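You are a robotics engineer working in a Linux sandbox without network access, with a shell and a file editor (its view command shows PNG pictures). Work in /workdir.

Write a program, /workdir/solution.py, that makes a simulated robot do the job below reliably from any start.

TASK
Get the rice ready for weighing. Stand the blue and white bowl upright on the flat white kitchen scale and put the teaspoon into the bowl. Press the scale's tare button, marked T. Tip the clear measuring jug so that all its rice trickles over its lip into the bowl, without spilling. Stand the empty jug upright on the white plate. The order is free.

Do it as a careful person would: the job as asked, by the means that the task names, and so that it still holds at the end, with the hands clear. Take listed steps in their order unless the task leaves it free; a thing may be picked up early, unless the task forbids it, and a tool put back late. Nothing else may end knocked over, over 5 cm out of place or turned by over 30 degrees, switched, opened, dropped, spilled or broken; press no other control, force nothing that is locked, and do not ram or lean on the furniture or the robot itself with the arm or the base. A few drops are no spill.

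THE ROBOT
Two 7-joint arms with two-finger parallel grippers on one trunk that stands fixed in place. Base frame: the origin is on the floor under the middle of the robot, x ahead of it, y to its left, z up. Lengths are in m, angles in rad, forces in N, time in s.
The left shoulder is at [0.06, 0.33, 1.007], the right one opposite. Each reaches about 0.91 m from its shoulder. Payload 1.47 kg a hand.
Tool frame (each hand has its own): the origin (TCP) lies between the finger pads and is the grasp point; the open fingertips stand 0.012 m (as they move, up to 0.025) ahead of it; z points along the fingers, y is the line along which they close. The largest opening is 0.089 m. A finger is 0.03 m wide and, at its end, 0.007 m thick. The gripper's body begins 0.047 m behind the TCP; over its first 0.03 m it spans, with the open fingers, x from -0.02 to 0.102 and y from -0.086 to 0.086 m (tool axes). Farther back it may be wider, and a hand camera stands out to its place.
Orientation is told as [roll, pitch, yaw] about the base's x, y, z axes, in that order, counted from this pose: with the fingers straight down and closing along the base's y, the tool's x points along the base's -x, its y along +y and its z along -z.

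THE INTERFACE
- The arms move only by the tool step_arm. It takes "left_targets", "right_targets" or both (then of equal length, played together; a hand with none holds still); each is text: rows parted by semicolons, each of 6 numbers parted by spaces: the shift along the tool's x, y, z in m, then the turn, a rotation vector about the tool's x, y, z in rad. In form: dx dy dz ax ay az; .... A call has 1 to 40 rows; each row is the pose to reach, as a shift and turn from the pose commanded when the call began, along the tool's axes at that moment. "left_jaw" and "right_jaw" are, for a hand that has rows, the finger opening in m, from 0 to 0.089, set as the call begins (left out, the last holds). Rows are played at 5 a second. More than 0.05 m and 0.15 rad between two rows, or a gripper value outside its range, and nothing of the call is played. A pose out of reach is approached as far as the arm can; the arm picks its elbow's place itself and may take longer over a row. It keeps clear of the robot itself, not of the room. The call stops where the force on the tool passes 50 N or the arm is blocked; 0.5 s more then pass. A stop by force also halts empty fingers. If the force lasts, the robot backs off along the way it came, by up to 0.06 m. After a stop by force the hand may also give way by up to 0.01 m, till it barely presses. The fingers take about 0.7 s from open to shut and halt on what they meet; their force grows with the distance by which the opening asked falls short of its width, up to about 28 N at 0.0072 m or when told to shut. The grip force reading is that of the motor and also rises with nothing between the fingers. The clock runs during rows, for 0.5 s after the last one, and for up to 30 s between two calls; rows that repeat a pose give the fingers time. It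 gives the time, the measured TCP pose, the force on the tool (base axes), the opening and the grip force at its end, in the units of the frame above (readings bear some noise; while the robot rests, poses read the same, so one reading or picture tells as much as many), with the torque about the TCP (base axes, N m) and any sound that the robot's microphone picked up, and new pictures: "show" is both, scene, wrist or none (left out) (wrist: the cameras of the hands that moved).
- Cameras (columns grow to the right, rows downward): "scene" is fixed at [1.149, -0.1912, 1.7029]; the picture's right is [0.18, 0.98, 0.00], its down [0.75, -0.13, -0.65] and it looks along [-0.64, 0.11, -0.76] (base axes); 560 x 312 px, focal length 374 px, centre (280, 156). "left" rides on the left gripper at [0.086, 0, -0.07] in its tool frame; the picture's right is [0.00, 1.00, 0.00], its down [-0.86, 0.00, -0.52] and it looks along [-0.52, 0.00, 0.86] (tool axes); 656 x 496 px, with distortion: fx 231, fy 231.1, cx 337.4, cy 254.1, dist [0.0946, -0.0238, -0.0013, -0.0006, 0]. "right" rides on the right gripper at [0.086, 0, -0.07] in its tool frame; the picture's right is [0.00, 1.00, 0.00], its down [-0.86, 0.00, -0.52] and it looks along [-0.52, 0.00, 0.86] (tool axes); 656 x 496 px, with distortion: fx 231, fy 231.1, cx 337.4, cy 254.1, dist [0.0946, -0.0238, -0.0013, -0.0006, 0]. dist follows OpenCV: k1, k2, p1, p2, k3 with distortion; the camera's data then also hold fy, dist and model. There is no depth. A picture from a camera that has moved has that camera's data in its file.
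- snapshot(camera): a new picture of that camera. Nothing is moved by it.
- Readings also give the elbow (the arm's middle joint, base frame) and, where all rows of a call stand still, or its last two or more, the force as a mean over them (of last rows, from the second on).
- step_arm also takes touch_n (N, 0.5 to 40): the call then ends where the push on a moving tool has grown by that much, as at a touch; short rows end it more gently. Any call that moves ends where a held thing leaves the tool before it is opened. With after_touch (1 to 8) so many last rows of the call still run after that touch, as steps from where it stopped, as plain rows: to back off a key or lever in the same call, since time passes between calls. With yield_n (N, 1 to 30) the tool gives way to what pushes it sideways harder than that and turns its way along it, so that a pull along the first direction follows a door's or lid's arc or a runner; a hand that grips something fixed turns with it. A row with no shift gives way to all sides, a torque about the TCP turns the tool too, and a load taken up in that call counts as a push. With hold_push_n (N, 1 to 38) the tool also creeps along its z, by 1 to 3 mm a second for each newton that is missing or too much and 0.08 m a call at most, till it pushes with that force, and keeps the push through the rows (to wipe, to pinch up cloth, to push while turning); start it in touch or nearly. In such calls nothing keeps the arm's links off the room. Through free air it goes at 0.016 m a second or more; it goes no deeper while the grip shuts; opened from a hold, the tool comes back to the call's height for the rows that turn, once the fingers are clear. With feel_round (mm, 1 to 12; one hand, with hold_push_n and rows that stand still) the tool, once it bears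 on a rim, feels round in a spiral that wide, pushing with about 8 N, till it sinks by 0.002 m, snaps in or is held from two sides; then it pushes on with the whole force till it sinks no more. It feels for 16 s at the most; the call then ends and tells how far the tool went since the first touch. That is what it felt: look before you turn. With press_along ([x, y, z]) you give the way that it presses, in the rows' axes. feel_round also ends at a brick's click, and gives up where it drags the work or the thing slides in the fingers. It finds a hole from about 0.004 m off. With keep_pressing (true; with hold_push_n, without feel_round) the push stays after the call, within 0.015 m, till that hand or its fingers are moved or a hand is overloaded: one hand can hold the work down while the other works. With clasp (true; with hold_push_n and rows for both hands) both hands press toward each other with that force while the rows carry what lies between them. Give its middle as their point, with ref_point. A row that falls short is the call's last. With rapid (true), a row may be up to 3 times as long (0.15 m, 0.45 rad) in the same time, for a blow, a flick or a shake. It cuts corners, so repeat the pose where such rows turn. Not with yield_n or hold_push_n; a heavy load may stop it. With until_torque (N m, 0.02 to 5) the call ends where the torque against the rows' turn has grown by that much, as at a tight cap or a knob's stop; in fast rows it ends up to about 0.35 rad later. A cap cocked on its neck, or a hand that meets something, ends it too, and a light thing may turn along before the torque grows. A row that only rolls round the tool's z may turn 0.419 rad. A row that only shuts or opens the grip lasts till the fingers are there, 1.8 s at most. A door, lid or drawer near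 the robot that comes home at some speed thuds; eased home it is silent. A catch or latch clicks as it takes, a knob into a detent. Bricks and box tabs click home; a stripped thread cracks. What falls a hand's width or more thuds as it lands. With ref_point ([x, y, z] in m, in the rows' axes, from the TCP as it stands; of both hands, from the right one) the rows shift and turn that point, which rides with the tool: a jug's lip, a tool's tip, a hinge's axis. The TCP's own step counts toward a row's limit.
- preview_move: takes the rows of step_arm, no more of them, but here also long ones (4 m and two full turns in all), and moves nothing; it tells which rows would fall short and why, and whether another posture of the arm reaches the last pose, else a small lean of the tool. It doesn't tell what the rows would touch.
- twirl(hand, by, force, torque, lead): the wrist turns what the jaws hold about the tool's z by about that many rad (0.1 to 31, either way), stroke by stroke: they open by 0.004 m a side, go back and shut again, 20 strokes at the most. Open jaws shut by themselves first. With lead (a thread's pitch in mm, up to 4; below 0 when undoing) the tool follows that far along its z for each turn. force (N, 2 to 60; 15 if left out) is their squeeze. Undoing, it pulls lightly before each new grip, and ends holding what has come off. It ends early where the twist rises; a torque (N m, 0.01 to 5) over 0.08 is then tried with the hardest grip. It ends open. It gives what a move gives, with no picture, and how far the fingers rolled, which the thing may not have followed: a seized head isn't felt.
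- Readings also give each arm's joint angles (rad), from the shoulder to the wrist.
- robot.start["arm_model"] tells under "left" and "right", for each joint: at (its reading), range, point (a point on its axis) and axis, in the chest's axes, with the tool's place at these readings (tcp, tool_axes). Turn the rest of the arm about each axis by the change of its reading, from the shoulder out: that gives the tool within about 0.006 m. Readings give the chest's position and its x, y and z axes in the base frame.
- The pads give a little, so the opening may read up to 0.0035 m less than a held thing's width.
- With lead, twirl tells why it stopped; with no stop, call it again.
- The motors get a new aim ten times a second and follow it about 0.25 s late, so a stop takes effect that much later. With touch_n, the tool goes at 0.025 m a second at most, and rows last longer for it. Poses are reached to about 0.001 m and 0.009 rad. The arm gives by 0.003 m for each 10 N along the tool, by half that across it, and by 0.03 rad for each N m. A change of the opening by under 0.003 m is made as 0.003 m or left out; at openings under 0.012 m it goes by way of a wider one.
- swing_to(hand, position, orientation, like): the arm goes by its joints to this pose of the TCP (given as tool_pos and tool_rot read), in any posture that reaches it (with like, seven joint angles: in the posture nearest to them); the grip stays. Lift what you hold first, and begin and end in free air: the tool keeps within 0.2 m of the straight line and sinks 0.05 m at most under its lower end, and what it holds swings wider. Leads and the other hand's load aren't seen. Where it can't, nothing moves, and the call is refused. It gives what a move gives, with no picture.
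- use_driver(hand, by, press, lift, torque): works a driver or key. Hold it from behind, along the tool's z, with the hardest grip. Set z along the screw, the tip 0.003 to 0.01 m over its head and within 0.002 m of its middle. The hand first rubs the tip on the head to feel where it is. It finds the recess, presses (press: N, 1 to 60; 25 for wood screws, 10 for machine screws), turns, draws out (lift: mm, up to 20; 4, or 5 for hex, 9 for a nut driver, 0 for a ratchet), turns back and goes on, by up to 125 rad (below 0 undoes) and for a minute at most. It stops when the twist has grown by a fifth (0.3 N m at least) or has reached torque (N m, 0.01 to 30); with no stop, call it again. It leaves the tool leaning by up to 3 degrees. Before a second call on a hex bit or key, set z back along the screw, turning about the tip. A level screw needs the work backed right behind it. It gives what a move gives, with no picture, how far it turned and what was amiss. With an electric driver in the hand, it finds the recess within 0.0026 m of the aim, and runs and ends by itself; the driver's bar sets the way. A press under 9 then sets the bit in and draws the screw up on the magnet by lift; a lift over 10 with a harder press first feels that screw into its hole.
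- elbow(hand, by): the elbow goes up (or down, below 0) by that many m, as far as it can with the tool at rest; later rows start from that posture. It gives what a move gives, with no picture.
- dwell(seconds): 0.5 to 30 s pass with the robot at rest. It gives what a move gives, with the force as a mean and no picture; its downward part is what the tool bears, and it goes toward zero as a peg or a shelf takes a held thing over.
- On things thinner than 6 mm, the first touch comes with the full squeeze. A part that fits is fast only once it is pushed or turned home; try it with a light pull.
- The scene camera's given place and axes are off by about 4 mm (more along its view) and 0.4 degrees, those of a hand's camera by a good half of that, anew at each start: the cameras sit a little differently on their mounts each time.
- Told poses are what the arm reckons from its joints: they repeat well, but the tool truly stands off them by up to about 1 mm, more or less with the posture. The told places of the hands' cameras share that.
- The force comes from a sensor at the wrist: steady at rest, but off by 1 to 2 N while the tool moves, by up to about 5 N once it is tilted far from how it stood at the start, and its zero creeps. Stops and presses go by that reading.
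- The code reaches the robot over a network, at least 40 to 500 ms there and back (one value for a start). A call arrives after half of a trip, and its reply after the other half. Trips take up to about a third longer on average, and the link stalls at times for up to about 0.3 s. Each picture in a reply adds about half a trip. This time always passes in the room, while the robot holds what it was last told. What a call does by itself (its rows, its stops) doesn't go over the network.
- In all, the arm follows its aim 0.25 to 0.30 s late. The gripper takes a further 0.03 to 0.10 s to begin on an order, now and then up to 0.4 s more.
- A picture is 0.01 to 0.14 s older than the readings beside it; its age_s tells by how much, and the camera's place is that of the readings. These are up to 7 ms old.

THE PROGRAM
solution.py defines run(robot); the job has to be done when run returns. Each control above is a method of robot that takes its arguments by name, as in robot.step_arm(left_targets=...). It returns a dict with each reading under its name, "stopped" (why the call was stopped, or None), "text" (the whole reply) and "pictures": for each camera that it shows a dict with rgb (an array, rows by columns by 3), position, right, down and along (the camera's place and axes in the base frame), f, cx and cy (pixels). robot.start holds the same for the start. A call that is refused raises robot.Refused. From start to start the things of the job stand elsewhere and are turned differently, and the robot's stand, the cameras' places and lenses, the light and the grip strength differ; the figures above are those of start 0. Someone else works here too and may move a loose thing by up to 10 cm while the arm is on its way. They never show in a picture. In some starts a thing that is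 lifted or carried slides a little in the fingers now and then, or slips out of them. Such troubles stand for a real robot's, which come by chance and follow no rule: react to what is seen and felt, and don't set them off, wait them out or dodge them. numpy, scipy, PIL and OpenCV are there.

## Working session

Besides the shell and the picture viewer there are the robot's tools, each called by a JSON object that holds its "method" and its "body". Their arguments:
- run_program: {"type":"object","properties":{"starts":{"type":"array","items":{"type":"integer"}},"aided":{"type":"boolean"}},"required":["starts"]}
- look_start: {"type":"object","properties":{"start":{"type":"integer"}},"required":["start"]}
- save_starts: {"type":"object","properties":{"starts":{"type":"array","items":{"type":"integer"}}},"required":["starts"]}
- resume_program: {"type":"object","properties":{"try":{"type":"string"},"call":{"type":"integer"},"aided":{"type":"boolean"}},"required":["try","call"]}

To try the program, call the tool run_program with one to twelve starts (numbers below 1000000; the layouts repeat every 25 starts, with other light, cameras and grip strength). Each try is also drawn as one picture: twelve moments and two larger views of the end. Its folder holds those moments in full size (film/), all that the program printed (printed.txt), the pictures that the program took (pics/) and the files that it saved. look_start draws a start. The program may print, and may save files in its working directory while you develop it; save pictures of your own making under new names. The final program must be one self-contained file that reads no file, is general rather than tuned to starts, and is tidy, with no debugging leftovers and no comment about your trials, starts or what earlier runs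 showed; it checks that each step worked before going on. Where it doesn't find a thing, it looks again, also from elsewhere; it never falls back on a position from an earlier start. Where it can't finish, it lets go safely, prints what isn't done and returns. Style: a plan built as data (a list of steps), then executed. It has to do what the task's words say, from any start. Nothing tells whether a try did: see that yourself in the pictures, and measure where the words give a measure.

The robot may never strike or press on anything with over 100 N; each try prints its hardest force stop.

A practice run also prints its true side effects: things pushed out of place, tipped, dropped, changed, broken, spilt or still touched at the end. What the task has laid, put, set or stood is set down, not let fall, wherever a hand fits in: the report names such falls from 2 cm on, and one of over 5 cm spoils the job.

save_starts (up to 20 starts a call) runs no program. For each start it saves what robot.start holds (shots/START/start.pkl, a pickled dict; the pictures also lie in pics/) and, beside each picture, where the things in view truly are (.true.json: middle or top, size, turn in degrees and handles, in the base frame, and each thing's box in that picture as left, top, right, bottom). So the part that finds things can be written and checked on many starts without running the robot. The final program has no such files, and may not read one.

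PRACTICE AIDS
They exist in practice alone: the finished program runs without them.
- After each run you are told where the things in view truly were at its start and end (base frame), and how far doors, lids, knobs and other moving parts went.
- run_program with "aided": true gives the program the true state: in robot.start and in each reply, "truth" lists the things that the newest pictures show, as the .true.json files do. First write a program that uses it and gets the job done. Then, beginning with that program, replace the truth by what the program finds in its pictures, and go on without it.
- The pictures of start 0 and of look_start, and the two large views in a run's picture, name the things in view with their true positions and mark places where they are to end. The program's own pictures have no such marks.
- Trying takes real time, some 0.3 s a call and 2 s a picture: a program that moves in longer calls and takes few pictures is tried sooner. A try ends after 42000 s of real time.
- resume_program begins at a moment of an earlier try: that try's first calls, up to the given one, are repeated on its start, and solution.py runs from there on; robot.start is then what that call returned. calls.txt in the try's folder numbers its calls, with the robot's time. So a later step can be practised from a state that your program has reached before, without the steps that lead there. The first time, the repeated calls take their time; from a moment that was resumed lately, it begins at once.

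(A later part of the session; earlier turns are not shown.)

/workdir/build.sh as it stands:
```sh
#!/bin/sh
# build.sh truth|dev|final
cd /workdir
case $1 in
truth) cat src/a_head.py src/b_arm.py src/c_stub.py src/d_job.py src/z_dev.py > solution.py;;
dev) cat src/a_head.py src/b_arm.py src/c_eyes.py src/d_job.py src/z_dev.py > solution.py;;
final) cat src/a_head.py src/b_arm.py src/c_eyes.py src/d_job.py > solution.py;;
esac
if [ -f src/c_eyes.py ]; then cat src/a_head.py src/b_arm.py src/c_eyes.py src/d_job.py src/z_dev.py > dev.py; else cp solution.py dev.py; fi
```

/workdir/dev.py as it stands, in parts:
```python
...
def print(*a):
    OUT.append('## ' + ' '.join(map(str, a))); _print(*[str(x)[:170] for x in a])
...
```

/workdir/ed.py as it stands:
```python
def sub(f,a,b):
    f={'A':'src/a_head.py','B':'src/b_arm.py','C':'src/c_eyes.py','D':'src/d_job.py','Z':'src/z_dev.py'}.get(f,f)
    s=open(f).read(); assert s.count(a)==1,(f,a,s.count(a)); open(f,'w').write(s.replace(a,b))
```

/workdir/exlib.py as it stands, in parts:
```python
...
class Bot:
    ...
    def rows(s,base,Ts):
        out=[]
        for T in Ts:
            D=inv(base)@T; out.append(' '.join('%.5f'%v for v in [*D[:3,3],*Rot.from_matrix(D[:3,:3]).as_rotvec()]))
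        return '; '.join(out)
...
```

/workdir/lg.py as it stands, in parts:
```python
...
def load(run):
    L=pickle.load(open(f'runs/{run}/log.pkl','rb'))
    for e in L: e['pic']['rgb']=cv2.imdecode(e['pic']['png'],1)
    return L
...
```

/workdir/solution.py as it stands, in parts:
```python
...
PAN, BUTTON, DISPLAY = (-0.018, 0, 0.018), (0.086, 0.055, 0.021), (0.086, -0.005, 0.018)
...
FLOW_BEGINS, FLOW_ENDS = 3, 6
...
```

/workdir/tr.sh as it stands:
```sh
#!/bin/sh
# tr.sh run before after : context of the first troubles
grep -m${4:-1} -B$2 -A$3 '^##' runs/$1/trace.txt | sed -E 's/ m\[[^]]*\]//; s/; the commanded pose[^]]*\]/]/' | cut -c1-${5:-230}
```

```bash
cd /workdir; ./tr.sh 015_start33 12 14 1 250; echo; ./tr.sh 015_start30 10 6 1 200; echo; ./tr.sh 015_start37 8 12 2 250
```

```text
   match rice 0.72 [0.72] cpu 0.0 at [ 0.648 -0.102  0.76 ] -1 ERR [-2.3 -2.   0.2] -0.0
   match rice 0.00 NO [0.0] cpu 0.0 at [ 0.64  -0.111  0.76 ] -1 ERR [ -9.8 -11.    0.2] -0.0
   match rice 0.72 [0.72] cpu 0.0 at [ 0.652 -0.096  0.76 ] -1 ERR [2.7 3.5 0.2] -0.0
   match rice 0.72 [0.72] cpu 0.0 at [ 0.648 -0.102  0.76 ] -1 ERR [-2.3 -2.   0.2] -0.0
   match rice 0.00 NO [0.0] cpu 0.0 at [ 0.504 -0.247  0.76 ] -1 ERR [-145.8 -147.     0.2] -0.0
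   match rice 0.72 [0.72] cpu 0.0 at [ 0.652 -0.096  0.76 ] -1 ERR [2.7 3.5 0.2] -0.0
   pic 10 left move_bowl/take/approach/make_sure 
   match bowl 0.74 [0.74] cpu 0.0 at [0.536 0.522 0.76 ] 0 ERR [ 0.5 -0.5  0. ] 0.0
35.1 l move_bowl/take/approach/move p[0.4477, 0.4856, 0.8917] f[0.2, -0.6, -1.2] g0.0399 q[-0.37, -0.25, -0.01, 2.66, -0.0, 0.39, -1.56]  
   pic 11 left move_bowl/take/approach/make_sure 
   match bowl 0.64 [0.64] cpu 0.0 at [0.536 0.523 0.76 ] 0 ERR [1. 0. 0.] 0.0
37.9 l move_bowl/take/feel p[0.4595, 0.4924, 0.8592] f[0.4, -0.4, -0.7] g0.0399 q[-0.37, -0.11, -0.02, 2.64, -0.01, 0.29, -1.56] ["stopped in row 10 (left hand): the force on the tool changed by as much as was asked] bowl [0.514, 0.473, 0.794] y-177.
## stand the bowl on the scale: the fingers met something on their way to the bowl
39.1 l recover/let_go/set_jaw p[0.4595, 0.4924, 0.859] f[0.6, -0.9, -0.7] g0.0399 q[-0.37, -0.11, -0.02, 2.64, -0.01, 0.29, -1.56]  
41.2 l recover/let_go/move p[0.438, 0.484, 0.9251] f[0.1, -0.6, -1.3] g0.0399 q[-0.36, -0.36, -0.02, 2.64, -0.02, 0.53, -1.56]  
42.8 l move_bowl/locate/view_from_above/travel/rise/move p[0.4377, 0.4835, 1.0204] f[0.3, -0.2, -0.9] g0.0399 q[-0.35, -0.48, -0.03, 2.45, -0.02, 0.84, -1.55]  
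44.4 l move_bowl/locate/view_from_above/travel/set_jaw p[0.4377, 0.4836, 1.0201] f[0.0, -0.5, -1.1] g0.0888 q[-0.35, -0.48, -0.03, 2.45, -0.02, 0.84, -1.55]  
46.9 l move_bowl/locate/view_from_above/travel/swing p[0.6149, 0.138, 1.0252] f[0.9, 0.1, -2.1] g0.0888 q[0.24, 0.02, 0.1, 2.07, -0.01, 0.51, 0.01]  
   pic 12 left move_bowl/locate/view_from_above 
   match scale 0.75 [0.81, 0.73] cpu 0.3 at [0.67 0.12 0.76] -0 ERR [-0.5  0.   0. ] -0.2
49.1 l move_bowl/locate/view_from_above/travel/swing p[0.4723, 0.4984, 1.025] f[1.1, -0.7, -2.3] g0.0888 q[-0.37, -0.47, -0.02, 2.54, -0.0, 0.52, -0.0]  
   pic 13 left move_bowl/locate/view_from_above 
   match bowl 0.70 [0.7] cpu 0.0 at [0.513 0.473 0.76 ] 0 ERR [-1.3  0.2  0. ] 0.0
51.0 l move_bowl/take/approach/travel/swing p[0.4479, 0.4028, 1.0199] f[0.0, -0.6, -0.8] g0.0888 q[-0.08, -0.48, 0.0, 2.43, -0.28, 0.96, -0.68]  
   pic 14 scene move_bowl/take/approach/has_moved 
   pic 15 left move_bowl/take/approach/has_moved 
   pic 16 right move_bowl/take/approach/has_moved 

   match rice 0.00 NO [0.0] cpu 0.0 at [ 0.53 -0.1   0.76] 167 ERR [-10.  -10.1   0.2] -0.0
   match rice 0.83 [0.83] cpu 0.0 at [ 0.54  -0.086  0.76 ] 167 ERR [-0.   3.9  0.2] -0.0
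   match rice 0.69 [0.69] cpu 0.0 at [ 0.538 -0.086  0.76 ] 167 ERR [-1.5  4.4  0.2] -0.0
   match rice 0.20 NO [0.2] cpu 0.0 at [0.407 0.046 0.76 ] 167 ERR [-132.5  135.9    0.2] -0.0
   match rice 0.83 [0.83] cpu 0.0 at [ 0.54  -0.086  0.76 ] 167 ERR [-0.   3.9  0.2] -0.0
   pic 23 left move_spoon/take/approach/make_sure 
   match spoon 0.77 [0.76, 0.76, 0.82, 0.82] cpu 0.1 at [0.52  0.233 0.76 ] 93 ERR [2. 2. 0.] 0.0
79.9 l move_spoon/take/approach/move p[0.5204, 0.2352, 0.8457] f[0.0, 0.0, -0.2] g0.0281 q[0.2, 0.17, 0.0, 2.21, 0.0, 0.77, -1.31]  spoon [0.502, 0.182, 0.767] y94.0 t10 FREE
   pic 24 left move_spoon/take/approach/make_sure spoon [0.495, 0.161, 0.767] y95.0 t12 FREE
   match spoon 0.31 NO [0.26, 0.5, 0.32] cpu 0.0 at [0.497 0.206 0.76 ] 93 ERR [ 2. 45.  0.] -0.0
## put the teaspoon into the bowl: the spoon does not show where it was seen
82.7 l move_spoon/view_from_above/travel/rise/move p[0.5192, 0.2358, 1.0203] f[0.2, 0.2, -0.3] g0.0281 q[0.19, -0.03, 0.01, 1.92, 0.0, 1.25, -1.31]  
84.8 l move_spoon/view_from_above/travel/set_jaw p[0.5192, 0.2357, 1.02] f[0.0, 0.2, -0.4] g0.0887 q[0.19, -0.03, 0.01, 1.92, 0.0, 1.25, -1.31]  
87.2 l move_spoon/view_from_above/travel/swing p[0.4639, 0.2451, 1.0258] f[-0.8, 0.1, -0.7] g0.0887 q[0.21, -0.6, 0.0, 2.62, 0.0, 0.57, -0.0]  
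   pic 25 left move_spoon/view_from_above 
   match spoon 0.61 [0.68, 0.61, 0.61, 0.59] cpu 0.3 at [0.496 0.164 0.76 ] 96 ERR [1.5 3.5 0. ] 1.4
90.6 l move_spoon/take/approach/travel/swing p[0.4967, 0.166, 1.0201] f[0.0, 0.3, -0.4] g0.0887 q[0.35, -0.04, 0.0, 1.93, 0.0, 1.25, -1.1]  

   match spoon 0.68 [0.67, 0.67, 0.7, 0.71] cpu 0.0 at [ 0.434 -0.127  0.76 ] -81 ERR [-3.5 -1.   0. ] 0.7
   pic 24 left move_spoon/take/approach/make_sure 
   match spoon 0.68 [0.67, 0.67, 0.72, 0.71] cpu 0.1 at [ 0.434 -0.127  0.76 ] -82 ERR [-3. -1.  0.] 0.3
74.4 l move_spoon/take/approach/move p[0.4353, -0.1282, 0.8457] f[-0.1, 0.2, 0.0] g0.0279 q[0.87, 0.53, 0.02, 1.67, -0.02, 0.94, 2.61]  
   pic 25 left move_spoon/take/approach/make_sure 
   match spoon 0.74 [0.76, 0.73, 0.74] cpu 0.0 at [ 0.436 -0.126  0.76 ] -82 ERR [-1.5  0.5  0. ] 0.0
77.9 l move_spoon/take/feel p[0.435, -0.128, 0.7856] f[0.3, 0.1, 0.2] g0.0279 q[0.87, 0.63, 0.02, 1.71, -0.02, 0.8, 2.61]  spoon [0.453, -0.185, 0.767] y-82.0 t0 FREE
79.6 l move_spoon/take/set_jaw p[0.4349, -0.1278, 0.7857] f[0.3, -0.1, 1.2] g0.0 q[0.87, 0.63, 0.02, 1.71, -0.02, 0.8, 2.61]  spoon [0.44, -0.189, 0.767] y-89.0 t3 inhand [-0.061 -0.004  0.019]
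## put the teaspoon into the bowl: the spoon is not in the fingers
81.4 l recover/let_go/set_jaw p[0.4348, -0.1277, 0.7861] f[-0.1, -0.1, 1.4] g0.0279 q[0.87, 0.62, 0.02, 1.71, -0.02, 0.8, 2.61]  spoon [0.446, -0.187, 0.768] y-95.0 t1 FREE
83.3 l recover/let_go/move p[0.4353, -0.1272, 0.8455] f[-0.1, 0.2, -0.2] g0.0279 q[0.87, 0.53, 0.02, 1.68, -0.01, 0.93, 2.6]  
85.3 l move_spoon/view_from_above/park/travel/rise/move p[0.4361, -0.1274, 1.0201] f[0.1, 0.2, 0.0] g0.0279 q[0.87, 0.41, 0.02, 1.34, -0.0, 1.39, 2.6]  
87.0 l move_spoon/view_from_above/park/travel/set_jaw p[0.4361, -0.1274, 1.0203] f[0.2, 0.2, 0.1] g0.0889 q[0.87, 0.41, 0.02, 1.34, -0.0, 1.39, 2.6]  
90.9 l move_spoon/view_from_above/park/travel/swing p[0.4028, 0.3696, 1.1255] f[0.6, 0.5, 0.2] g0.0889 q[-0.15, -0.88, -0.0, 2.49, 0.09, 1.0, -0.18]  
93.3 r move_spoon/view_from_above/travel/swing p[0.3837, -0.154, 1.026] f[0.0, 0.3, 0.0] g0.0889 q[0.49, -0.79, 0.01, 2.74, 0.0, 0.65, 0.0]  
   pic 26 right move_spoon/view_from_above 
   match spoon 0.66 [0.66, 0.65, 0.7, 0.68] cpu 0.2 at [ 0.446 -0.187  0.76 ] -95 ERR [ 0.1 -0.9  0. ] -0.3
96.0 r move_spoon/take/approach/travel/swing p[0.4464, -0.1897, 1.0198] f[0.2, 0.1, -0.1] g0.0889 q[0.36, -0.23, -0.01, 2.13, -0.0, 1.24, -1.13]  
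   pic 27 scene move_spoon/take/approach/has_moved 
   pic 28 left move_spoon/take/approach/has_moved 
   pic 29 right move_spoon/take/approach/has_moved 
--
   pic 46 right pour/take_jug/take/approach/make_sure 
   match jug 0.48 [0.34, 0.75, 0.81] cpu 0.1 at [ 0.651 -0.178  0.76 ] 34 ERR [-1.3 -0.3  0.2] -0.3
160.7 r pour/take_jug/take/approach/move p[0.6109, -0.2962, 0.8821] f[0.1, -0.1, 0.6] g0.0297 q[-0.27, 1.05, -0.0, 0.95, 0.77, 1.98, -2.4]  
   pic 47 right pour/take_jug/take/approach/make_sure 
   match jug 0.44 [0.29, 0.63, 0.85] cpu 0.1 at [ 0.652 -0.176  0.76 ] 32 ERR [-0.3  2.2  0.2] -2.3
165.0 r pour/take_jug/take/feel p[0.5745, -0.234, 0.8495] f[0.6, -0.7, 0.4] g0.0297 q[-0.15, 0.85, -0.03, 1.38, 0.83, 1.75, -2.51]  
166.4 r pour/take_jug/take/set_jaw p[0.5743, -0.2337, 0.8495] f[-0.5, 0.1, 0.4] g0.0097 q[-0.15, 0.85, -0.04, 1.38, 0.82, 1.75, -2.51]  
168.1 r pour/bring/carry/move p[0.5742, -0.2334, 0.8751] f[-0.1, 0.4, -3.7] g0.0152 q[-0.16, 0.81, -0.03, 1.39, 0.82, 1.78, -2.48]  jug [0.639, -0.192, 0.843] y-150.0 t10 inhand [-0.029  0.076  0.02 ]
## pour the rice into the bowl: the jug is slipping from the fingers
169.3 r recover/put_back/carry/move p[0.5745, -0.2339, 0.8746] f[0.5, -0.3, -3.5] g0.0097 q[-0.16, 0.81, -0.03, 1.38, 0.82, 1.78, -2.47]  jug [0.641, -0.188, 0.855] y-147.0 t1 inhand [-0.016  0.08   0.017]
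171.4 r recover/put_back/lower/feel p[0.5753, -0.2329, 0.8523] f[0.9, 0.4, -1.6] g0.0097 q[-0.16, 0.85, -0.02, 1.38, 0.82, 1.74, -2.51] ["stopped in row 7 (right hand): the force on the tool changed by as much as was asked] jug [0.642, -0.187, 0.833]
172.9 r recover/put_back/let_go/set_jaw p[0.5755, -0.2334, 0.8525] f[0.3, -1.3, 0.8] g0.0299 q[-0.16, 0.85, -0.02, 1.38, 0.82, 1.74, -2.5]  jug [0.647, -0.186, 0.832] y-144.0 t0 FREE
173.7 r recover/put_back/let_go/feel p[0.5754, -0.2335, 0.8494] f[0.3, 0.0, 0.6] g0.0299 q[-0.16, 0.85, -0.02, 1.38, 0.82, 1.74, -2.5]  
175.8 r recover/put_back/let_go/move p[0.6056, -0.2933, 0.8492] f[0.3, 0.1, 0.8] g0.0299 q[-0.26, 1.03, -0.02, 1.06, 0.78, 1.9, -2.45]  
177.9 r pour/take_jug/locate_jug/view_from_above/travel/rise/move p[0.6054, -0.2933, 1.0197] f[0.4, -0.1, 0.4] g0.0299 q[-0.32, 0.87, 0.06, 0.89, 0.83, 2.12, -2.18]  
179.6 r pour/take_jug/locate_jug/view_from_above/travel/set_jaw p[0.6054, -0.2931, 1.0199] f[0.4, 0.0, 0.5] g0.0889 q[-0.32, 0.87, 0.06, 0.89, 0.83, 2.12, -2.18]  
182.8 r pour/take_jug/locate_jug/view_from_above/travel/swing p[0.5977, -0.1437, 1.0257] f[0.0, 0.1, 0.1] g0.0889 q[0.31, -0.04, 0.02, 2.13, -0.0, 0.5, 0.01]  
   pic 48 right pour/take_jug/locate_jug/view_from_above 
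184.1 r pour/take_jug/locate_jug/view_from_above/travel/swing p[0.5953, -0.2358, 1.0252] f[-0.5, 0.4, 0.3] g0.0889 q[0.23, -0.12, -0.05, 2.22, -0.01, 0.49, 0.0]  
   pic 49 right pour/take_jug/locate_jug/view_from_above 
   match jug 0.54 [0.47, 0.5, 0.83] cpu 1.6 at [ 0.66  -0.178  0.76 ] 36 ERR [ 1.5 -0.2  0.2] -0.2
```

```bash
cd /workdir && grep -h WRONG runs/015_*/trace.txt | cut -c1-150 | head -20; for r in runs/015_*; do echo "$r $(grep -A9 'approach/has_moved' $r/trace.txt | grep 'match rice' | awk '{print $3}' | tr '\n' ' ')"; done
```

```text
   match scale 0.32 [0.3, 0.37] cpu 0.2 at [0.802 0.194 0.76 ] -105 ERR [ 82. 124.   0.] -105.0 WRONG
   match plate 0.75 [0.75] cpu 0.0 at [ 0.689 -0.389  0.76 ] 0 ERR [10. -9.  0.] 0.0 WRONG
   match plate 0.47 [0.47] cpu 0.0 at [ 0.501 -0.324  0.76 ] 0 ERR [-2.5 11.   0. ] 0.0 WRONG
   match scale 0.59 [0.58, 0.63] cpu 0.0 at [0.671 0.063 0.76 ] 1 ERR [ 1. -7.  0.] 0.8 WRONG
   match scale 0.59 [0.58, 0.63] cpu 0.2 at [0.672 0.063 0.76 ] 1 ERR [ 1.5 -7.   0. ] 1.0 WRONG
   match scale 0.31 [0.3, 0.34] cpu 0.2 at [0.751 0.196 0.76 ] -105 ERR [ 81. 126.   0.] -105.0 WRONG
   match scale 0.30 [0.31, 0.3] cpu 0.3 at [0.67  0.155 0.76 ] -4 ERR [ 0.5 85.   0. ] -3.9 WRONG
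   match bowl 0.37 [0.37] cpu 0.0 at [0.654 0.063 0.778] -36 ERR [-0.5 -7.   0. ] -0.0 WRONG
   match bowl 0.37 [0.37] cpu 0.0 at [0.654 0.063 0.778] -36 ERR [-0.5 -7.   0. ] -0.0 WRONG
   match spoon 0.66 [0.65, 0.64, 0.69, 0.71] cpu 1.9 at [ 0.405 -0.006  0.76 ] 56 ERR [4.  7.5 0. ] -0.3 WRONG
   match scale 0.32 [0.3, 0.36] cpu 0.3 at [ 0.524 -0.03   0.76 ] 125 ERR [-96. -50.   0.] 125.0 WRONG
   match scale 0.32 [0.31, 0.33] cpu 0.2 at [0.672 0.152 0.76 ] -87 ERR [ 52.5 132.5   0. ] -87.0 WRONG
   match scale 0.32 [0.3, 0.37] cpu 0.2 at [0.595 0.023 0.76 ] 91 ERR [-25.   3.   0.] 90.7 WRONG
   match scale 0.31 [0.31, 0.31] cpu 0.2 at [0.612 0.097 0.76 ] 11 ERR [-8. 77.  0.] 11.3 WRONG
   match spoon 0.68 [0.7, 0.7, 0.67, 0.67] cpu 0.2 at [ 0.406 -0.008  0.76 ] 56 ERR [5.  5.5 0. ] 0.2 WRONG
   match scale 0.35 [0.47, 0.31] cpu 0.2 at [0.696 0.144 0.76 ] -91 ERR [-24.  24.   0.] -91.5 WRONG
   match scale 0.31 [0.27, 0.42] cpu 0.2 at [0.72  0.051 0.76 ] 1 ERR [ -0.5 -69.    0. ] 1.0 WRONG
   match scale 0.31 [0.24, 0.5] cpu 0.2 at [0.722 0.058 0.76 ] 3 ERR [  1.5 -62.5   0. ] 2.7 WRONG
   match scale 0.70 [0.75, 0.68] cpu 2.1 at [0.666 0.014 0.76 ] -0 ERR [-4. -6.  0.] -0.3 WRONG
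   match scale 0.60 [0.58, 0.65] cpu 0.0 at [0.678 0.014 0.76 ] 0 ERR [ 7.5 -6.5  0. ] 0.4 WRONG
runs/015_start24 0.78 0.00 0.71 0.78 0.00 0.71 0.78 0.82 0.69 0.78 0.82 0.69 0.78 0.69 0.70 0.78 0.71 0.70 
runs/015_start26 0.75 0.57 0.79 0.75 0.64 0.79 0.74 0.53 0.78 0.74 0.56 0.78 0.75 0.69 0.80 0.75 0.70 0.80 
runs/015_start28 0.76 0.00 0.78 0.76 0.00 0.78 0.76 0.81 0.77 0.77 0.81 0.77 0.76 0.74 0.78 0.77 0.74 0.78 
runs/015_start29 0.65 0.00 0.78 0.65 0.00 0.78 0.61 0.79 0.77 0.62 0.79 0.77 0.67 0.77 0.78 0.67 0.77 0.78 
runs/015_start30 0.68 0.00 0.82 0.68 0.00 0.82 0.69 0.00 0.83 0.69 0.20 0.83 0.69 0.00 0.83 0.69 0.36 0.83 0.69 0.73 0.82 0.69 0.73 0.82 
runs/015_start31 0.71 0.00 0.69 0.71 0.00 0.69 0.71 0.50 0.71 0.71 0.64 0.71 0.75 0.74 0.71 0.76 0.75 0.71 
runs/015_start32 0.80 0.59 0.79 0.80 0.61 0.79 0.74 0.73 0.73 0.74 0.73 0.73 0.80 0.77 0.78 0.80 0.77 0.78 
runs/015_start33 0.72 0.00 0.72 0.72 0.00 0.72 0.72 0.00 0.73 0.72 0.00 0.73 0.71 0.65 0.71 0.71 0.65 0.71 0.42 0.70 0.71 0.53 0.72 0.71 
runs/015_start34 0.60 0.00 0.77 0.65 0.00 0.77 0.58 0.50 0.77 0.66 0.50 0.77 0.61 0.73 0.79 0.65 0.76 0.79 
runs/015_start35 0.63 0.00 0.76 0.63 0.00 0.76 0.65 0.64 0.77 0.66 0.65 0.77 0.68 0.68 0.76 0.68 0.70 0.76 
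runs/015_start36 0.71 0.67 0.80 0.72 0.71 0.80 0.70 0.63 0.81 0.72 0.66 0.81 0.71 0.80 0.83 0.73 0.80 0.83 
runs/015_start37 0.73 0.00 0.79 0.73 0.20 0.79 0.72 0.77 0.78 0.72 0.77 0.78 0.74 0.75 0.85 0.74 0.75 0.85 0.72 0.74 0.78 0.72 0.74 0.78 
```

```bash
cd /workdir && cat > hm.py <<'E'
import pickle,glob,sys,collections,numpy as np
out=collections.defaultdict(list)
for r in sorted(sum([glob.glob(f'runs/{k}_*') for k in sys.argv[1:]],[])):
    M=pickle.load(open(r+'/matches.pkl','rb')); i=0
    while i<len(M):
        m=M[i]
        if m['tag'].endswith('has_moved'):
            a=[x['score'] for x in M[i:i+3]]; b=[x['score'] for x in M[i+3:i+6]]
            out[(m['name'],m['tag'])].append((round(max(a),2),round(max(b),2),r[5:])); i+=6
        else:
            k=i+1
            while k<len(M) and M[k]['tag']==m['tag'] and M[k]['name']==m['name'] and np.array_equal(M[k]['spans'],m['spans']): k+=1
            out[(m['name'],m['tag'])].append((round(max(x['score'] for x in M[i:k]),2),r[5:])); i=k
for k,v in sorted(out.items()):
    v.sort(); s=' '.join(f'{x[0]:.2f}' for x in v[:6])+f' .. {v[-1][0]:.2f} n{len(v)} low:{v[0][-1]}'
    if len(v[0])==3: w=max(v,key=lambda x:x[1]-x[0]); s+=f'  max gain {w[0]:.2f}>{w[1]:.2f} {w[2]}'
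    print(k[0],k[1],':',s)
E
python3 hm.py 012 015
```

```text
bowl look_at_bowl/locate : 0.48 0.49 0.49 0.49 0.50 0.50 .. 0.54 n24 low:015_start34
bowl look_into_bowl : 0.45 0.47 0.47 0.47 0.48 0.48 .. 0.53 n23 low:015_start37
bowl move_bowl/locate : 0.61 0.65 0.68 0.69 0.69 0.69 .. 0.74 n28 low:012_start10
bowl move_bowl/take/approach/make_sure : 0.29 0.60 0.61 0.61 0.62 0.63 .. 0.74 n56 low:012_start8
bowl move_spoon/set_on/has_moved : 0.37 0.49 0.50 0.50 0.51 0.51 .. 0.73 n46 low:015_start32  max gain 0.37>0.37 015_start32
bowl pour/has_moved : 0.53 0.54 0.54 0.55 0.55 0.55 .. 0.62 n23 low:012_start7  max gain 0.53>0.53 012_start7
bowl survey : 0.63 0.65 0.68 0.68 0.68 0.68 .. 0.72 n24 low:012_start6
bowl withdraw : 0.51 0.52 0.53 0.54 0.55 0.55 .. 0.63 n23 low:012_start7
jug locate_jug : 0.47 0.47 0.48 0.50 0.51 0.51 .. 0.57 n24 low:012_start19
jug look_at_jug : 0.42 0.46 0.46 0.47 0.47 0.47 .. 0.53 n23 low:015_start30
jug pour/take_jug/locate_jug : 0.48 0.48 0.49 0.49 0.49 0.50 .. 0.57 n38 low:015_start24
jug pour/take_jug/take/approach/make_sure : 0.40 0.40 0.41 0.41 0.42 0.42 .. 0.61 n53 low:012_start19
jug pour/take_jug/turn_jug/take/approach/make_sure : 0.41 0.43 0.43 0.44 0.45 0.46 .. 0.56 n27 low:015_start24
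plate move_jug/has_moved : 0.33 0.34 0.34 0.42 0.47 0.50 .. 0.81 n23 low:015_start31  max gain 0.33>0.33 015_start31
plate move_jug/set_on/has_moved : 0.48 0.49 0.57 0.57 0.58 0.59 .. 0.77 n46 low:015_start28  max gain 0.48>0.48 015_start28
plate survey : 0.77 0.79 0.79 0.79 0.79 0.80 .. 0.85 n24 low:012_start7
plate survey/align_scene_camera : 0.38 0.38 0.41 0.42 0.47 0.49 .. 0.81 n24 low:012_start6
plate withdraw : 0.70 0.73 0.74 0.74 0.74 0.75 .. 0.81 n23 low:012_start7
rice look_at_rice/shows_rice : 0.15 0.15 0.17 0.18 0.18 0.18 .. 0.79 n46 low:012_start19
rice move_bowl/take/approach/has_moved : 0.71 0.72 0.73 0.76 0.77 0.78 .. 0.82 n13 low:015_start31  max gain 0.71>0.71 015_start31
rice move_spoon/take/approach/has_moved : 0.71 0.71 0.74 0.77 0.77 0.78 .. 0.85 n14 low:015_start31  max gain 0.71>0.71 015_start31
rice press_tare/approach/has_moved : 0.71 0.75 0.76 0.78 0.78 0.78 .. 0.83 n12 low:015_start33  max gain 0.71>0.72 015_start33
rice survey : 0.74 0.75 0.76 0.76 0.78 0.78 .. 0.85 n24 low:012_start19
scale move_bowl/locate : 0.71 0.72 0.72 0.74 0.74 0.74 .. 0.81 n28 low:012_start24
scale move_bowl/set_on/has_moved : 0.48 0.49 0.50 0.50 0.52 0.53 .. 0.71 n48 low:012_start7  max gain 0.54>0.55 012_start20
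scale press_tare/approach/make_sure : 0.60 0.60 0.60 0.61 0.61 0.61 .. 0.76 n46 low:012_start11
scale survey : 0.67 0.72 0.73 0.73 0.73 0.73 .. 0.79 n24 low:012_start19
spoon move_spoon : 0.51 0.55 0.56 0.58 0.59 0.59 .. 0.74 n31 low:012_start23
spoon move_spoon/take/approach/make_sure : 0.14 0.28 0.28 0.28 0.28 0.29 .. 0.83 n71 low:012_start23
spoon survey : 0.57 0.59 0.59 0.61 0.62 0.63 .. 0.73 n24 low:012_start11
```

```bash
cd /workdir && python3 - <<'E'
from ed import sub
sub('C','depth=0.004)], True, 0.3),','depth=0.004)], True, 0.42),')
sub('C','''}
FAINT = 0.28
''','''}
FAINT = 0.28    # the score from which a thing may at least be there
''')
sub('A','PAN, BUTTON, DISPLAY = (-0.018, 0, 0.018), (0.086, 0.055, 0.021), (0.086, -0.005, 0.018)','PAN, BUTTON = (-0.018, 0, 0.018), (0.086, 0.055, 0.021)')
sub('A','''TABLE = 0.76
EVERYWHERE = ((0.28, 0.90), (-0.66, 0.72), (-np.pi, np.pi))
''','''TABLE = 0.76
EVERYWHERE = ((0.28, 0.90), (-0.66, 0.72), (-np.pi, np.pi))    # x, y and turn, as far as the arms reach
''')
sub('A','''}
# The underside''','''}

# The underside''')
sub('B','''    @property
    def upward_force(self):
        return self.readings[self.side + "_ft_force"][2]

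''','')
sub('D','''TIP_AHEAD = 0.0245
HEADROOM = 0.025
''','''TIP_AHEAD = 0.0245    # of the nearly shut fingers, from the TCP
HEADROOM = 0.025      # under a thing that is carried
''')
sub('D','''FLOW_BEGINS, FLOW_ENDS = 3, 6
''','''FLOW_BEGINS, FLOW_ENDS = 3, 6    # the poses between which the jug is tipped slowly
''')
E
./build.sh final; python3 -c "import ast;ast.parse(open('solution.py').read())"; grep -n -B3 '^# ---' solution.py | head -60; tail -5 solution.py | cat -A | tail -5; awk 'length>120' solution.py; cp solution.py final_v1.py
```

```text
38-    """A step did not go as planned."""
39-
40-
41:# ---------------------------------------------------------------- geometry
--
143-    return (distance - balls[:, 3, None]).min()
144-
145-
146:# -------------------------------------------------------------------- arms
--
325-                      orientation=angles.tolist(), like=np.clip(joints, self.low, self.high).tolist())
326-
327-
328:# -------------------------------------------------------------------- eyes
--
518-    return np.angle(np.sum(handle * np.abs(handle) ** 3))
519-
520-
521:# ------------------------------------------------------------------- grips
--
570-    return camera @ aim(azimuth, np.pi / 2 - CAMERA_DIP) @ inv(shift(*CAMERA_ON_TOOL))
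571-
572-
573:# ----------------------------------------------------------------- looking
--
702-        return match([view], look, around(pose, 0.01), lambda places: np.full(len(places), pose[2, 3]))[0] > look.enough
703-
704-
705:# ---------------------------------------------------------------- planning
--
843-            yield way._replace(cost=abs(azimuth + 25 * DEG), course=[goal])
844-
845-
846:# ----------------------------------------------------------------- the job
    if not job.clear:$
        attempt(job, "free the hands", [Job.recover, Job.overview])$
    for step in PLAN:$
        if not step.done(job):$
            print("Not done:", step.task)$
```

{"method": "run_program", "body": {"starts": [1100,1201,1302,1403,1504,1605,1706,1807,1908,2009,2110,2211], "aided": false}}

```text
start 1100: the program ran to its end; ended at 256 s after 144 calls; force stops 0; side effects: none; picture: runs/016_start1100/film.png
truly, at the start (base frame, m): cereal bowl middle [0.538, 0.262, 0.794], turned -125.0 degrees; kitchen scale pan top [0.702, 0.02, 0.778], turned 90.0 degrees; teaspoon middle [0.528, -0.198, 0.767], turned 90.0 degrees; kitchen scale tare button middle [0.806, 0.075, 0.779], slid to -0.0 (shut 0.0, open 0.002); measuring jug middle [0.685, -0.2, 0.832], turned 180.0 degrees; side plate middle [0.623, -0.416, 0.77], turned 60.0 degrees
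truly, at the end (base frame, m): cereal bowl middle [0.705, 0.017, 0.812], turned -138.0 degrees; kitchen scale pan top [0.702, 0.02, 0.778], turned 90.0 degrees; teaspoon middle [0.726, 0.003, 0.824], turned 150.0 degrees; kitchen scale tare button middle [0.806, 0.075, 0.779], slid to -0.0 (shut 0.0, open 0.002); measuring jug middle [0.612, -0.411, 0.839], turned 150.0 degrees; side plate middle [0.623, -0.416, 0.77], turned 60.0 degrees
truly, parts that move: kitchen scale tare button slides from 0 (shut) to 2 (open) mm: -0 at the start, -0 to 1.7 on the way, -0 at the end
stand the bowl on the scale: the bowl does not show where it was seen

start 1201: the program ran to its end; ended at 205 s after 129 calls; force stops 0; side effects: none; picture: runs/016_start1201/film.png
truly, at the start (base frame, m): cereal bowl middle [0.62, 0.404, 0.794], turned -91.0 degrees; kitchen scale pan top [0.652, 0.07, 0.778], turned 90.0 degrees; teaspoon middle [0.454, 0.229, 0.767], turned -106.0 degrees; kitchen scale tare button middle [0.756, 0.125, 0.779], slid to -0.0 (shut 0.0, open 0.002); measuring jug middle [0.667, -0.124, 0.832], turned 158.0 degrees; side plate middle [0.679, -0.38, 0.77], turned -88.0 degrees
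truly, at the end (base frame, m): cereal bowl middle [0.654, 0.07, 0.812], turned -122.0 degrees; kitchen scale pan top [0.652, 0.07, 0.778], turned 90.0 degrees; teaspoon middle [0.666, 0.048, 0.824], turned 119.0 degrees; kitchen scale tare button middle [0.756, 0.125, 0.779], slid to -0.0 (shut 0.0, open 0.002); measuring jug middle [0.667, -0.374, 0.839], turned 148.0 degrees; side plate middle [0.679, -0.38, 0.77], turned -88.0 degrees
truly, parts that move: kitchen scale tare button slides from 0 (shut) to 2 (open) mm: -0 at the start, -0 to 1.5 on the way, -0 at the end

start 1302: the program ran to its end; ended at 246 s after 130 calls; force stops 0; side effects: none; picture: runs/016_start1302/film.png
truly, at the start (base frame, m): cereal bowl middle [0.524, 0.483, 0.794], turned -122.0 degrees; kitchen scale pan top [0.652, 0.07, 0.778], turned 90.0 degrees; teaspoon middle [0.503, 0.109, 0.767], turned 75.0 degrees; kitchen scale tare button middle [0.756, 0.125, 0.779], slid to -0.0 (shut 0.0, open 0.002); measuring jug middle [0.635, -0.15, 0.832], turned 180.0 degrees; side plate middle [0.617, -0.375, 0.77], turned 161.0 degrees; kitchen scale middle [0.67, 0.07, 0.769], turned 90.0 degrees
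truly, at the end (base frame, m): cereal bowl middle [0.656, 0.07, 0.812], turned -173.0 degrees; kitchen scale pan top [0.652, 0.07, 0.778], turned 90.0 degrees; teaspoon middle [0.676, 0.049, 0.825], turned 135.0 degrees; kitchen scale tare button middle [0.756, 0.125, 0.779], slid to -0.0 (shut 0.0, open 0.002); measuring jug middle [0.603, -0.372, 0.839], turned 150.0 degrees; side plate middle [0.617, -0.375, 0.77], turned 160.0 degrees
truly, parts that move: kitchen scale tare button slides from 0 (shut) to 2 (open) mm: -0 at the start, -0 to 2 on the way, -0 at the end

start 1403: the program ran to its end; ended at 253 s after 161 calls; force stops 0; side effects: none; picture: runs/016_start1403/film.png
truly, at the start (base frame, m): cereal bowl middle [0.598, 0.45, 0.794], turned 167.0 degrees; kitchen scale pan top [0.652, 0.07, 0.778], turned 90.0 degrees; teaspoon middle [0.492, -0.004, 0.767], turned -81.0 degrees; kitchen scale tare button middle [0.756, 0.125, 0.779], slid to -0.0 (shut 0.0, open 0.002); measuring jug middle [0.698, -0.131, 0.832], turned 7.0 degrees; side plate middle [0.504, -0.335, 0.77], turned -98.0 degrees
truly, at the end (base frame, m): cereal bowl middle [0.655, 0.071, 0.812], turned 131.0 degrees; kitchen scale pan top [0.652, 0.07, 0.778], turned 90.0 degrees; teaspoon middle [0.666, 0.047, 0.825], turned 120.0 degrees; kitchen scale tare button middle [0.756, 0.125, 0.779], slid to -0.0 (shut 0.0, open 0.002); measuring jug middle [0.491, -0.326, 0.839], turned 149.0 degrees; side plate middle [0.504, -0.335, 0.77], turned -98.0 degrees
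truly, parts that move: kitchen scale tare button slides from 0 (shut) to 2 (open) mm: -0 at the start, -0 to 2 on the way, -0 at the end
put the teaspoon into the bowl: the spoon is not in the fingers

start 1504: the program ran to its end; ended at 218 s after 145 calls; force stops 0; side effects: none; picture: runs/016_start1504/film.png
truly, at the start (base frame, m): cereal bowl middle [0.507, 0.409, 0.794], turned -37.0 degrees; kitchen scale pan top [0.602, 0.02, 0.778], turned 90.0 degrees; teaspoon middle [0.401, -0.014, 0.767], turned 56.0 degrees; kitchen scale tare button middle [0.706, 0.075, 0.779], slid to -0.0 (shut 0.0, open 0.002); measuring jug middle [0.624, -0.182, 0.832], turned -137.0 degrees; side plate middle [0.566, -0.448, 0.77], turned 83.0 degrees; kitchen scale middle [0.62, 0.02, 0.769], turned 90.0 degrees
truly, at the end (base frame, m): cereal bowl middle [0.606, 0.02, 0.812], turned -76.0 degrees; kitchen scale pan top [0.602, 0.02, 0.778], turned 90.0 degrees; teaspoon middle [0.62, -0.002, 0.824], turned 120.0 degrees; kitchen scale tare button middle [0.706, 0.075, 0.779], slid to -0.0 (shut 0.0, open 0.002); measuring jug middle [0.551, -0.449, 0.839], turned 166.0 degrees; side plate middle [0.566, -0.448, 0.77], turned 83.0 degrees
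truly, parts that move: kitchen scale tare button slides from 0 (shut) to 2 (open) mm: -0 at the start, -0 to 2 on the way, -0 at the end

start 1605: the program ran to its end; ended at 232 s after 145 calls; force stops 0; side effects: none; picture: runs/016_start1605/film.png
truly, at the start (base frame, m): cereal bowl middle [0.632, 0.49, 0.794], turned -4.0 degrees; kitchen scale pan top [0.702, 0.12, 0.778], turned 90.0 degrees; teaspoon middle [0.518, 0.231, 0.767], turned 93.0 degrees; kitchen scale tare button middle [0.806, 0.175, 0.779], slid to -0.0 (shut 0.0, open 0.002); measuring jug middle [0.554, -0.093, 0.832], turned -12.0 degrees; side plate middle [0.598, -0.323, 0.77], turned 177.0 degrees
truly, at the end (base frame, m): cereal bowl middle [0.704, 0.118, 0.812], turned -37.0 degrees; kitchen scale pan top [0.702, 0.12, 0.778], turned 90.0 degrees; teaspoon middle [0.72, 0.098, 0.824], turned 135.0 degrees; kitchen scale tare button middle [0.806, 0.175, 0.779], slid to -0.0 (shut 0.0, open 0.002); measuring jug middle [0.586, -0.319, 0.839], turned 150.0 degrees; side plate middle [0.598, -0.323, 0.77], turned 177.0 degrees
truly, parts that move: kitchen scale tare button slides from 0 (shut) to 2 (open) mm: -0 at the start, -0 to 1.9 on the way, -0 at the end

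start 1706: the program ran to its end; ended at 249 s after 163 calls; force stops 0; side effects: none; picture: runs/016_start1706/film.png
truly, at the start (base frame, m): cereal bowl middle [0.572, 0.206, 0.794], turned -178.0 degrees; kitchen scale pan top [0.652, 0.02, 0.778], turned 90.0 degrees; teaspoon middle [0.449, 0.201, 0.767], turned -103.0 degrees; kitchen scale tare button middle [0.756, 0.075, 0.779], slid to -0.0 (shut 0.0, open 0.002); measuring jug middle [0.588, -0.186, 0.832], turned -9.0 degrees; side plate middle [0.652, -0.428, 0.77], turned -95.0 degrees
truly, at the end (base frame, m): cereal bowl middle [0.654, 0.017, 0.812], turned 169.0 degrees; kitchen scale pan top [0.652, 0.02, 0.778], turned 90.0 degrees; teaspoon middle [0.666, -0.007, 0.825], turned 119.0 degrees; kitchen scale tare button middle [0.756, 0.075, 0.779], slid to -0.0 (shut 0.0, open 0.002); measuring jug middle [0.643, -0.42, 0.839], turned 151.0 degrees; side plate middle [0.652, -0.428, 0.77], turned -95.0 degrees
truly, parts that move: kitchen scale tare button slides from 0 (shut) to 2 (open) mm: -0 at the start, -0 to 2 on the way, -0 at the end
put the teaspoon into the bowl: stopped in row 5 (left hand): the held thing left the tool; the commanded pose is now the measured one

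start 1807: the program ran to its end; ended at 214 s after 129 calls; force stops 0; side effects: none; picture: runs/016_start1807/film.png
truly, at the start (base frame, m): cereal bowl middle [0.495, 0.333, 0.794], turned 46.0 degrees; kitchen scale pan top [0.602, 0.12, 0.778], turned 90.0 degrees; teaspoon middle [0.419, -0.073, 0.767], turned -178.0 degrees; kitchen scale tare button middle [0.706, 0.175, 0.779], slid to -0.0 (shut 0.0, open 0.002); measuring jug middle [0.604, -0.062, 0.832], turned -171.0 degrees; side plate middle [0.562, -0.304, 0.77], turned -5.0 degrees
truly, at the end (base frame, m): cereal bowl middle [0.604, 0.121, 0.812], turned 26.0 degrees; kitchen scale pan top [0.602, 0.12, 0.778], turned 90.0 degrees; teaspoon middle [0.63, 0.121, 0.824], turned -179.0 degrees; kitchen scale tare button middle [0.706, 0.175, 0.779], slid to -0.0 (shut 0.0, open 0.002); measuring jug middle [0.549, -0.304, 0.839], turned 160.0 degrees; side plate middle [0.562, -0.304, 0.77], turned -5.0 degrees
truly, parts that move: kitchen scale tare button slides from 0 (shut) to 2 (open) mm: -0 at the start, -0 to 2 on the way, -0 at the end

start 1908: the program ran to its end; ended at 229 s after 132 calls; force stops 0; side effects: none; picture: runs/016_start1908/film.png
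truly, at the start (base frame, m): cereal bowl middle [0.535, 0.523, 0.794], turned -176.0 degrees; kitchen scale pan top [0.652, 0.12, 0.778], turned 90.0 degrees; teaspoon middle [0.458, -0.052, 0.767], turned -22.0 degrees; kitchen scale tare button middle [0.756, 0.175, 0.779], slid to -0.0 (shut 0.0, open 0.002); measuring jug middle [0.635, -0.1, 0.832], turned 180.0 degrees; side plate middle [0.625, -0.324, 0.77], turned 77.0 degrees
truly, at the end (base frame, m): cereal bowl middle [0.654, 0.118, 0.812], turned 141.0 degrees; kitchen scale pan top [0.652, 0.119, 0.778], turned 90.0 degrees; teaspoon middle [0.672, 0.097, 0.825], turned 135.0 degrees; kitchen scale tare button middle [0.756, 0.174, 0.779], slid to -0.0 (shut 0.0, open 0.002); measuring jug middle [0.609, -0.32, 0.839], turned 149.0 degrees; side plate middle [0.625, -0.324, 0.77], turned 77.0 degrees
truly, parts that move: kitchen scale tare button slides from 0 (shut) to 2 (open) mm: -0 at the start, -0 to 1.9 on the way, -0 at the end

start 2009: the program ran to its end; ended at 325 s after 205 calls; force stops 0; side effects: none; picture: runs/016_start2009/film.png
truly, at the start (base frame, m): cereal bowl middle [0.654, 0.281, 0.794], turned 68.0 degrees; kitchen scale pan top [0.702, 0.02, 0.778], turned 90.0 degrees; teaspoon middle [0.547, -0.026, 0.767], turned 105.0 degrees; kitchen scale tare button middle [0.806, 0.075, 0.779], slid to -0.0 (shut 0.0, open 0.002); measuring jug middle [0.716, -0.171, 0.832], turned 23.0 degrees; side plate middle [0.676, -0.425, 0.77], turned -117.0 degrees
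truly, at the end (base frame, m): cereal bowl middle [0.705, 0.02, 0.812], turned 45.0 degrees; kitchen scale pan top [0.702, 0.02, 0.778], turned 90.0 degrees; teaspoon middle [0.73, 0.004, 0.825], turned 149.0 degrees; kitchen scale tare button middle [0.806, 0.075, 0.779], slid to -0.0 (shut 0.0, open 0.002); measuring jug middle [0.662, -0.419, 0.839], turned 149.0 degrees; side plate middle [0.676, -0.425, 0.77], turned -117.0 degrees
truly, parts that move: kitchen scale tare button slides from 0 (shut) to 2 (open) mm: -0 at the start, -0 to 2 on the way, -0 at the end
put the teaspoon into the bowl: stopped in row 7 (left hand): the held thing left the tool; the commanded pose is now the measured one
put the teaspoon into the bowl: the spoon is slipping from the fingers
put the teaspoon into the bowl: the spoon is slipping from the fingers

start 2110: the program ran to its end; ended at 252 s after 163 calls; force stops 0; side effects: none; picture: runs/016_start2110/film.png
truly, at the start (base frame, m): cereal bowl middle [0.544, 0.388, 0.794], turned -86.0 degrees; kitchen scale pan top [0.602, 0.02, 0.778], turned 90.0 degrees; teaspoon middle [0.413, 0.016, 0.767], turned 156.0 degrees; kitchen scale tare button middle [0.706, 0.075, 0.779], slid to -0.0 (shut 0.0, open 0.002); measuring jug middle [0.514, -0.22, 0.832], turned 1.0 degrees; side plate middle [0.544, -0.417, 0.77], turned -171.0 degrees
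truly, at the end (base frame, m): cereal bowl middle [0.605, 0.019, 0.812], turned -127.0 degrees; kitchen scale pan top [0.602, 0.02, 0.778], turned 90.0 degrees; teaspoon middle [0.615, -0.004, 0.824], turned 120.0 degrees; kitchen scale tare button middle [0.706, 0.075, 0.779], slid to -0.0 (shut 0.0, open 0.002); measuring jug middle [0.532, -0.416, 0.839], turned 152.0 degrees; side plate middle [0.544, -0.417, 0.77], turned -171.0 degrees
truly, parts that move: kitchen scale tare button slides from 0 (shut) to 2 (open) mm: -0 at the start, -0 to 1.9 on the way, -0 at the end
put the teaspoon into the bowl: stopped in row 7 (left hand): the held thing left the tool; the commanded pose is now the measured one

start 2211: the program ran to its end; ended at 287 s after 147 calls; force stops 0; side effects: none; picture: runs/016_start2211/film.png
truly, at the start (base frame, m): cereal bowl middle [0.495, 0.418, 0.794], turned -35.0 degrees; kitchen scale pan top [0.602, 0.07, 0.778], turned 90.0 degrees; teaspoon middle [0.431, 0.211, 0.767], turned -36.0 degrees; kitchen scale tare button middle [0.706, 0.125, 0.779], slid to -0.0 (shut 0.0, open 0.002); measuring jug middle [0.496, -0.147, 0.832], turned 10.0 degrees; side plate middle [0.625, -0.406, 0.77], turned 178.0 degrees
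truly, at the end (base frame, m): cereal bowl middle [0.604, 0.067, 0.812], turned -73.0 degrees; kitchen scale pan top [0.602, 0.07, 0.778], turned 90.0 degrees; teaspoon middle [0.616, 0.043, 0.825], turned 120.0 degrees; kitchen scale tare button middle [0.706, 0.125, 0.779], slid to -0.0 (shut 0.0, open 0.002); measuring jug middle [0.611, -0.403, 0.839], turned 159.0 degrees; side plate middle [0.625, -0.406, 0.77], turned 178.0 degrees
truly, parts that move: kitchen scale tare button slides from 0 (shut) to 2 (open) mm: -0 at the start, -0 to 2 on the way, -0 at the end
```

```bash
cd /workdir; cat > endv.py <<'E'
import sys,glob,json,cv2,numpy as np,os
runs=sorted(glob.glob(f'runs/{sys.argv[1]}_*')); rows=[]
for r in runs:
    P=sorted(glob.glob(r+'/pics/*.png'))
    hand=[p for p in P if 'scene' not in p]
    def crop(p,h=95,w=105):
        im=cv2.imread(p); j=json.load(open(p[:-4]+'.json')); return cv2.resize(im[254-h-15:254+h-15,337-w:337+w],None,fx=1.45,fy=1.45,interpolation=cv2.INTER_CUBIC)
    t=np.hstack([crop(hand[-3]),crop(hand[-4])]); cv2.putText(t,r.split('start')[1],(4,18),0,.6,(0,255,255),2); rows.append(t)
while len(rows)%3: rows.append(rows[0]*0)
cv2.imwrite('v/a.png',np.vstack([np.hstack(rows[i:i+3]) for i in range(0,len(rows),3)]))
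E
python3 endv.py 016; cat runs/016_start2009/calls.txt | sed -n 50,130p | tr '\n' ';'
```

```text
50 73.9 s step_arm;51 76.0 s step_arm;52 77.5 s step_arm;53 79.3 s step_arm;54 80.7 s step_arm;55 82.5 s step_arm;56 84.5 s swing_to;57 84.5 s snapshot;58 88.9 s swing_to;59 89.0 s snapshot;60 89.1 s snapshot;61 89.2 s snapshot;62 89.5 s snapshot;63 92.2 s step_arm;64 92.2 s snapshot;65 95.5 s step_arm;66 97.1 s step_arm;67 101.1 s step_arm;68 102.3 s step_arm;69 104.7 s step_arm;70 106.6 s step_arm;71 108.4 s step_arm;72 110.1 s step_arm;73 112.3 s step_arm;74 113.8 s step_arm;75 117.7 s swing_to;76 119.5 s swing_to;77 119.5 s snapshot;78 121.7 s swing_to;79 125.7 s swing_to;80 125.8 s snapshot;81 125.9 s snapshot;82 126.0 s snapshot;83 126.2 s snapshot;84 128.9 s step_arm;85 129.0 s snapshot;86 132.3 s step_arm;87 133.8 s step_arm;88 137.8 s step_arm;89 139.0 s step_arm;90 141.4 s step_arm;91 143.4 s step_arm;92 144.9 s step_arm;93 146.7 s step_arm;94 148.7 s step_arm;95 150.5 s step_arm;96 154.3 s swing_to;97 156.7 s swing_to;98 156.7 s snapshot;99 159.9 s swing_to;100 160.0 s snapshot;101 160.1 s snapshot;102 160.2 s snapshot;103 160.3 s snapshot;104 163.8 s step_arm;105 163.8 s snapshot;106 167.1 s step_arm;107 168.7 s step_arm;108 172.7 s step_arm;109 175.4 s step_arm;110 175.4 s snapshot;111 175.6 s snapshot;112 175.7 s snapshot;113 177.0 s step_arm;114 179.1 s step_arm;115 179.1 s snapshot;116 179.2 s snapshot;117 179.3 s snapshot;118 181.2 s step_arm;119 183.0 s step_arm;120 184.6 s step_arm;121 186.4 s step_arm;122 189.1 s swing_to;123 191.9 s swing_to;124 191.9 s snapshot;125 194.5 s swing_to;126 194.6 s snapshot;127 194.7 s snapshot;128 194.8 s snapshot;129 194.9 s snapshot;130 197.8 s step_arm;
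```

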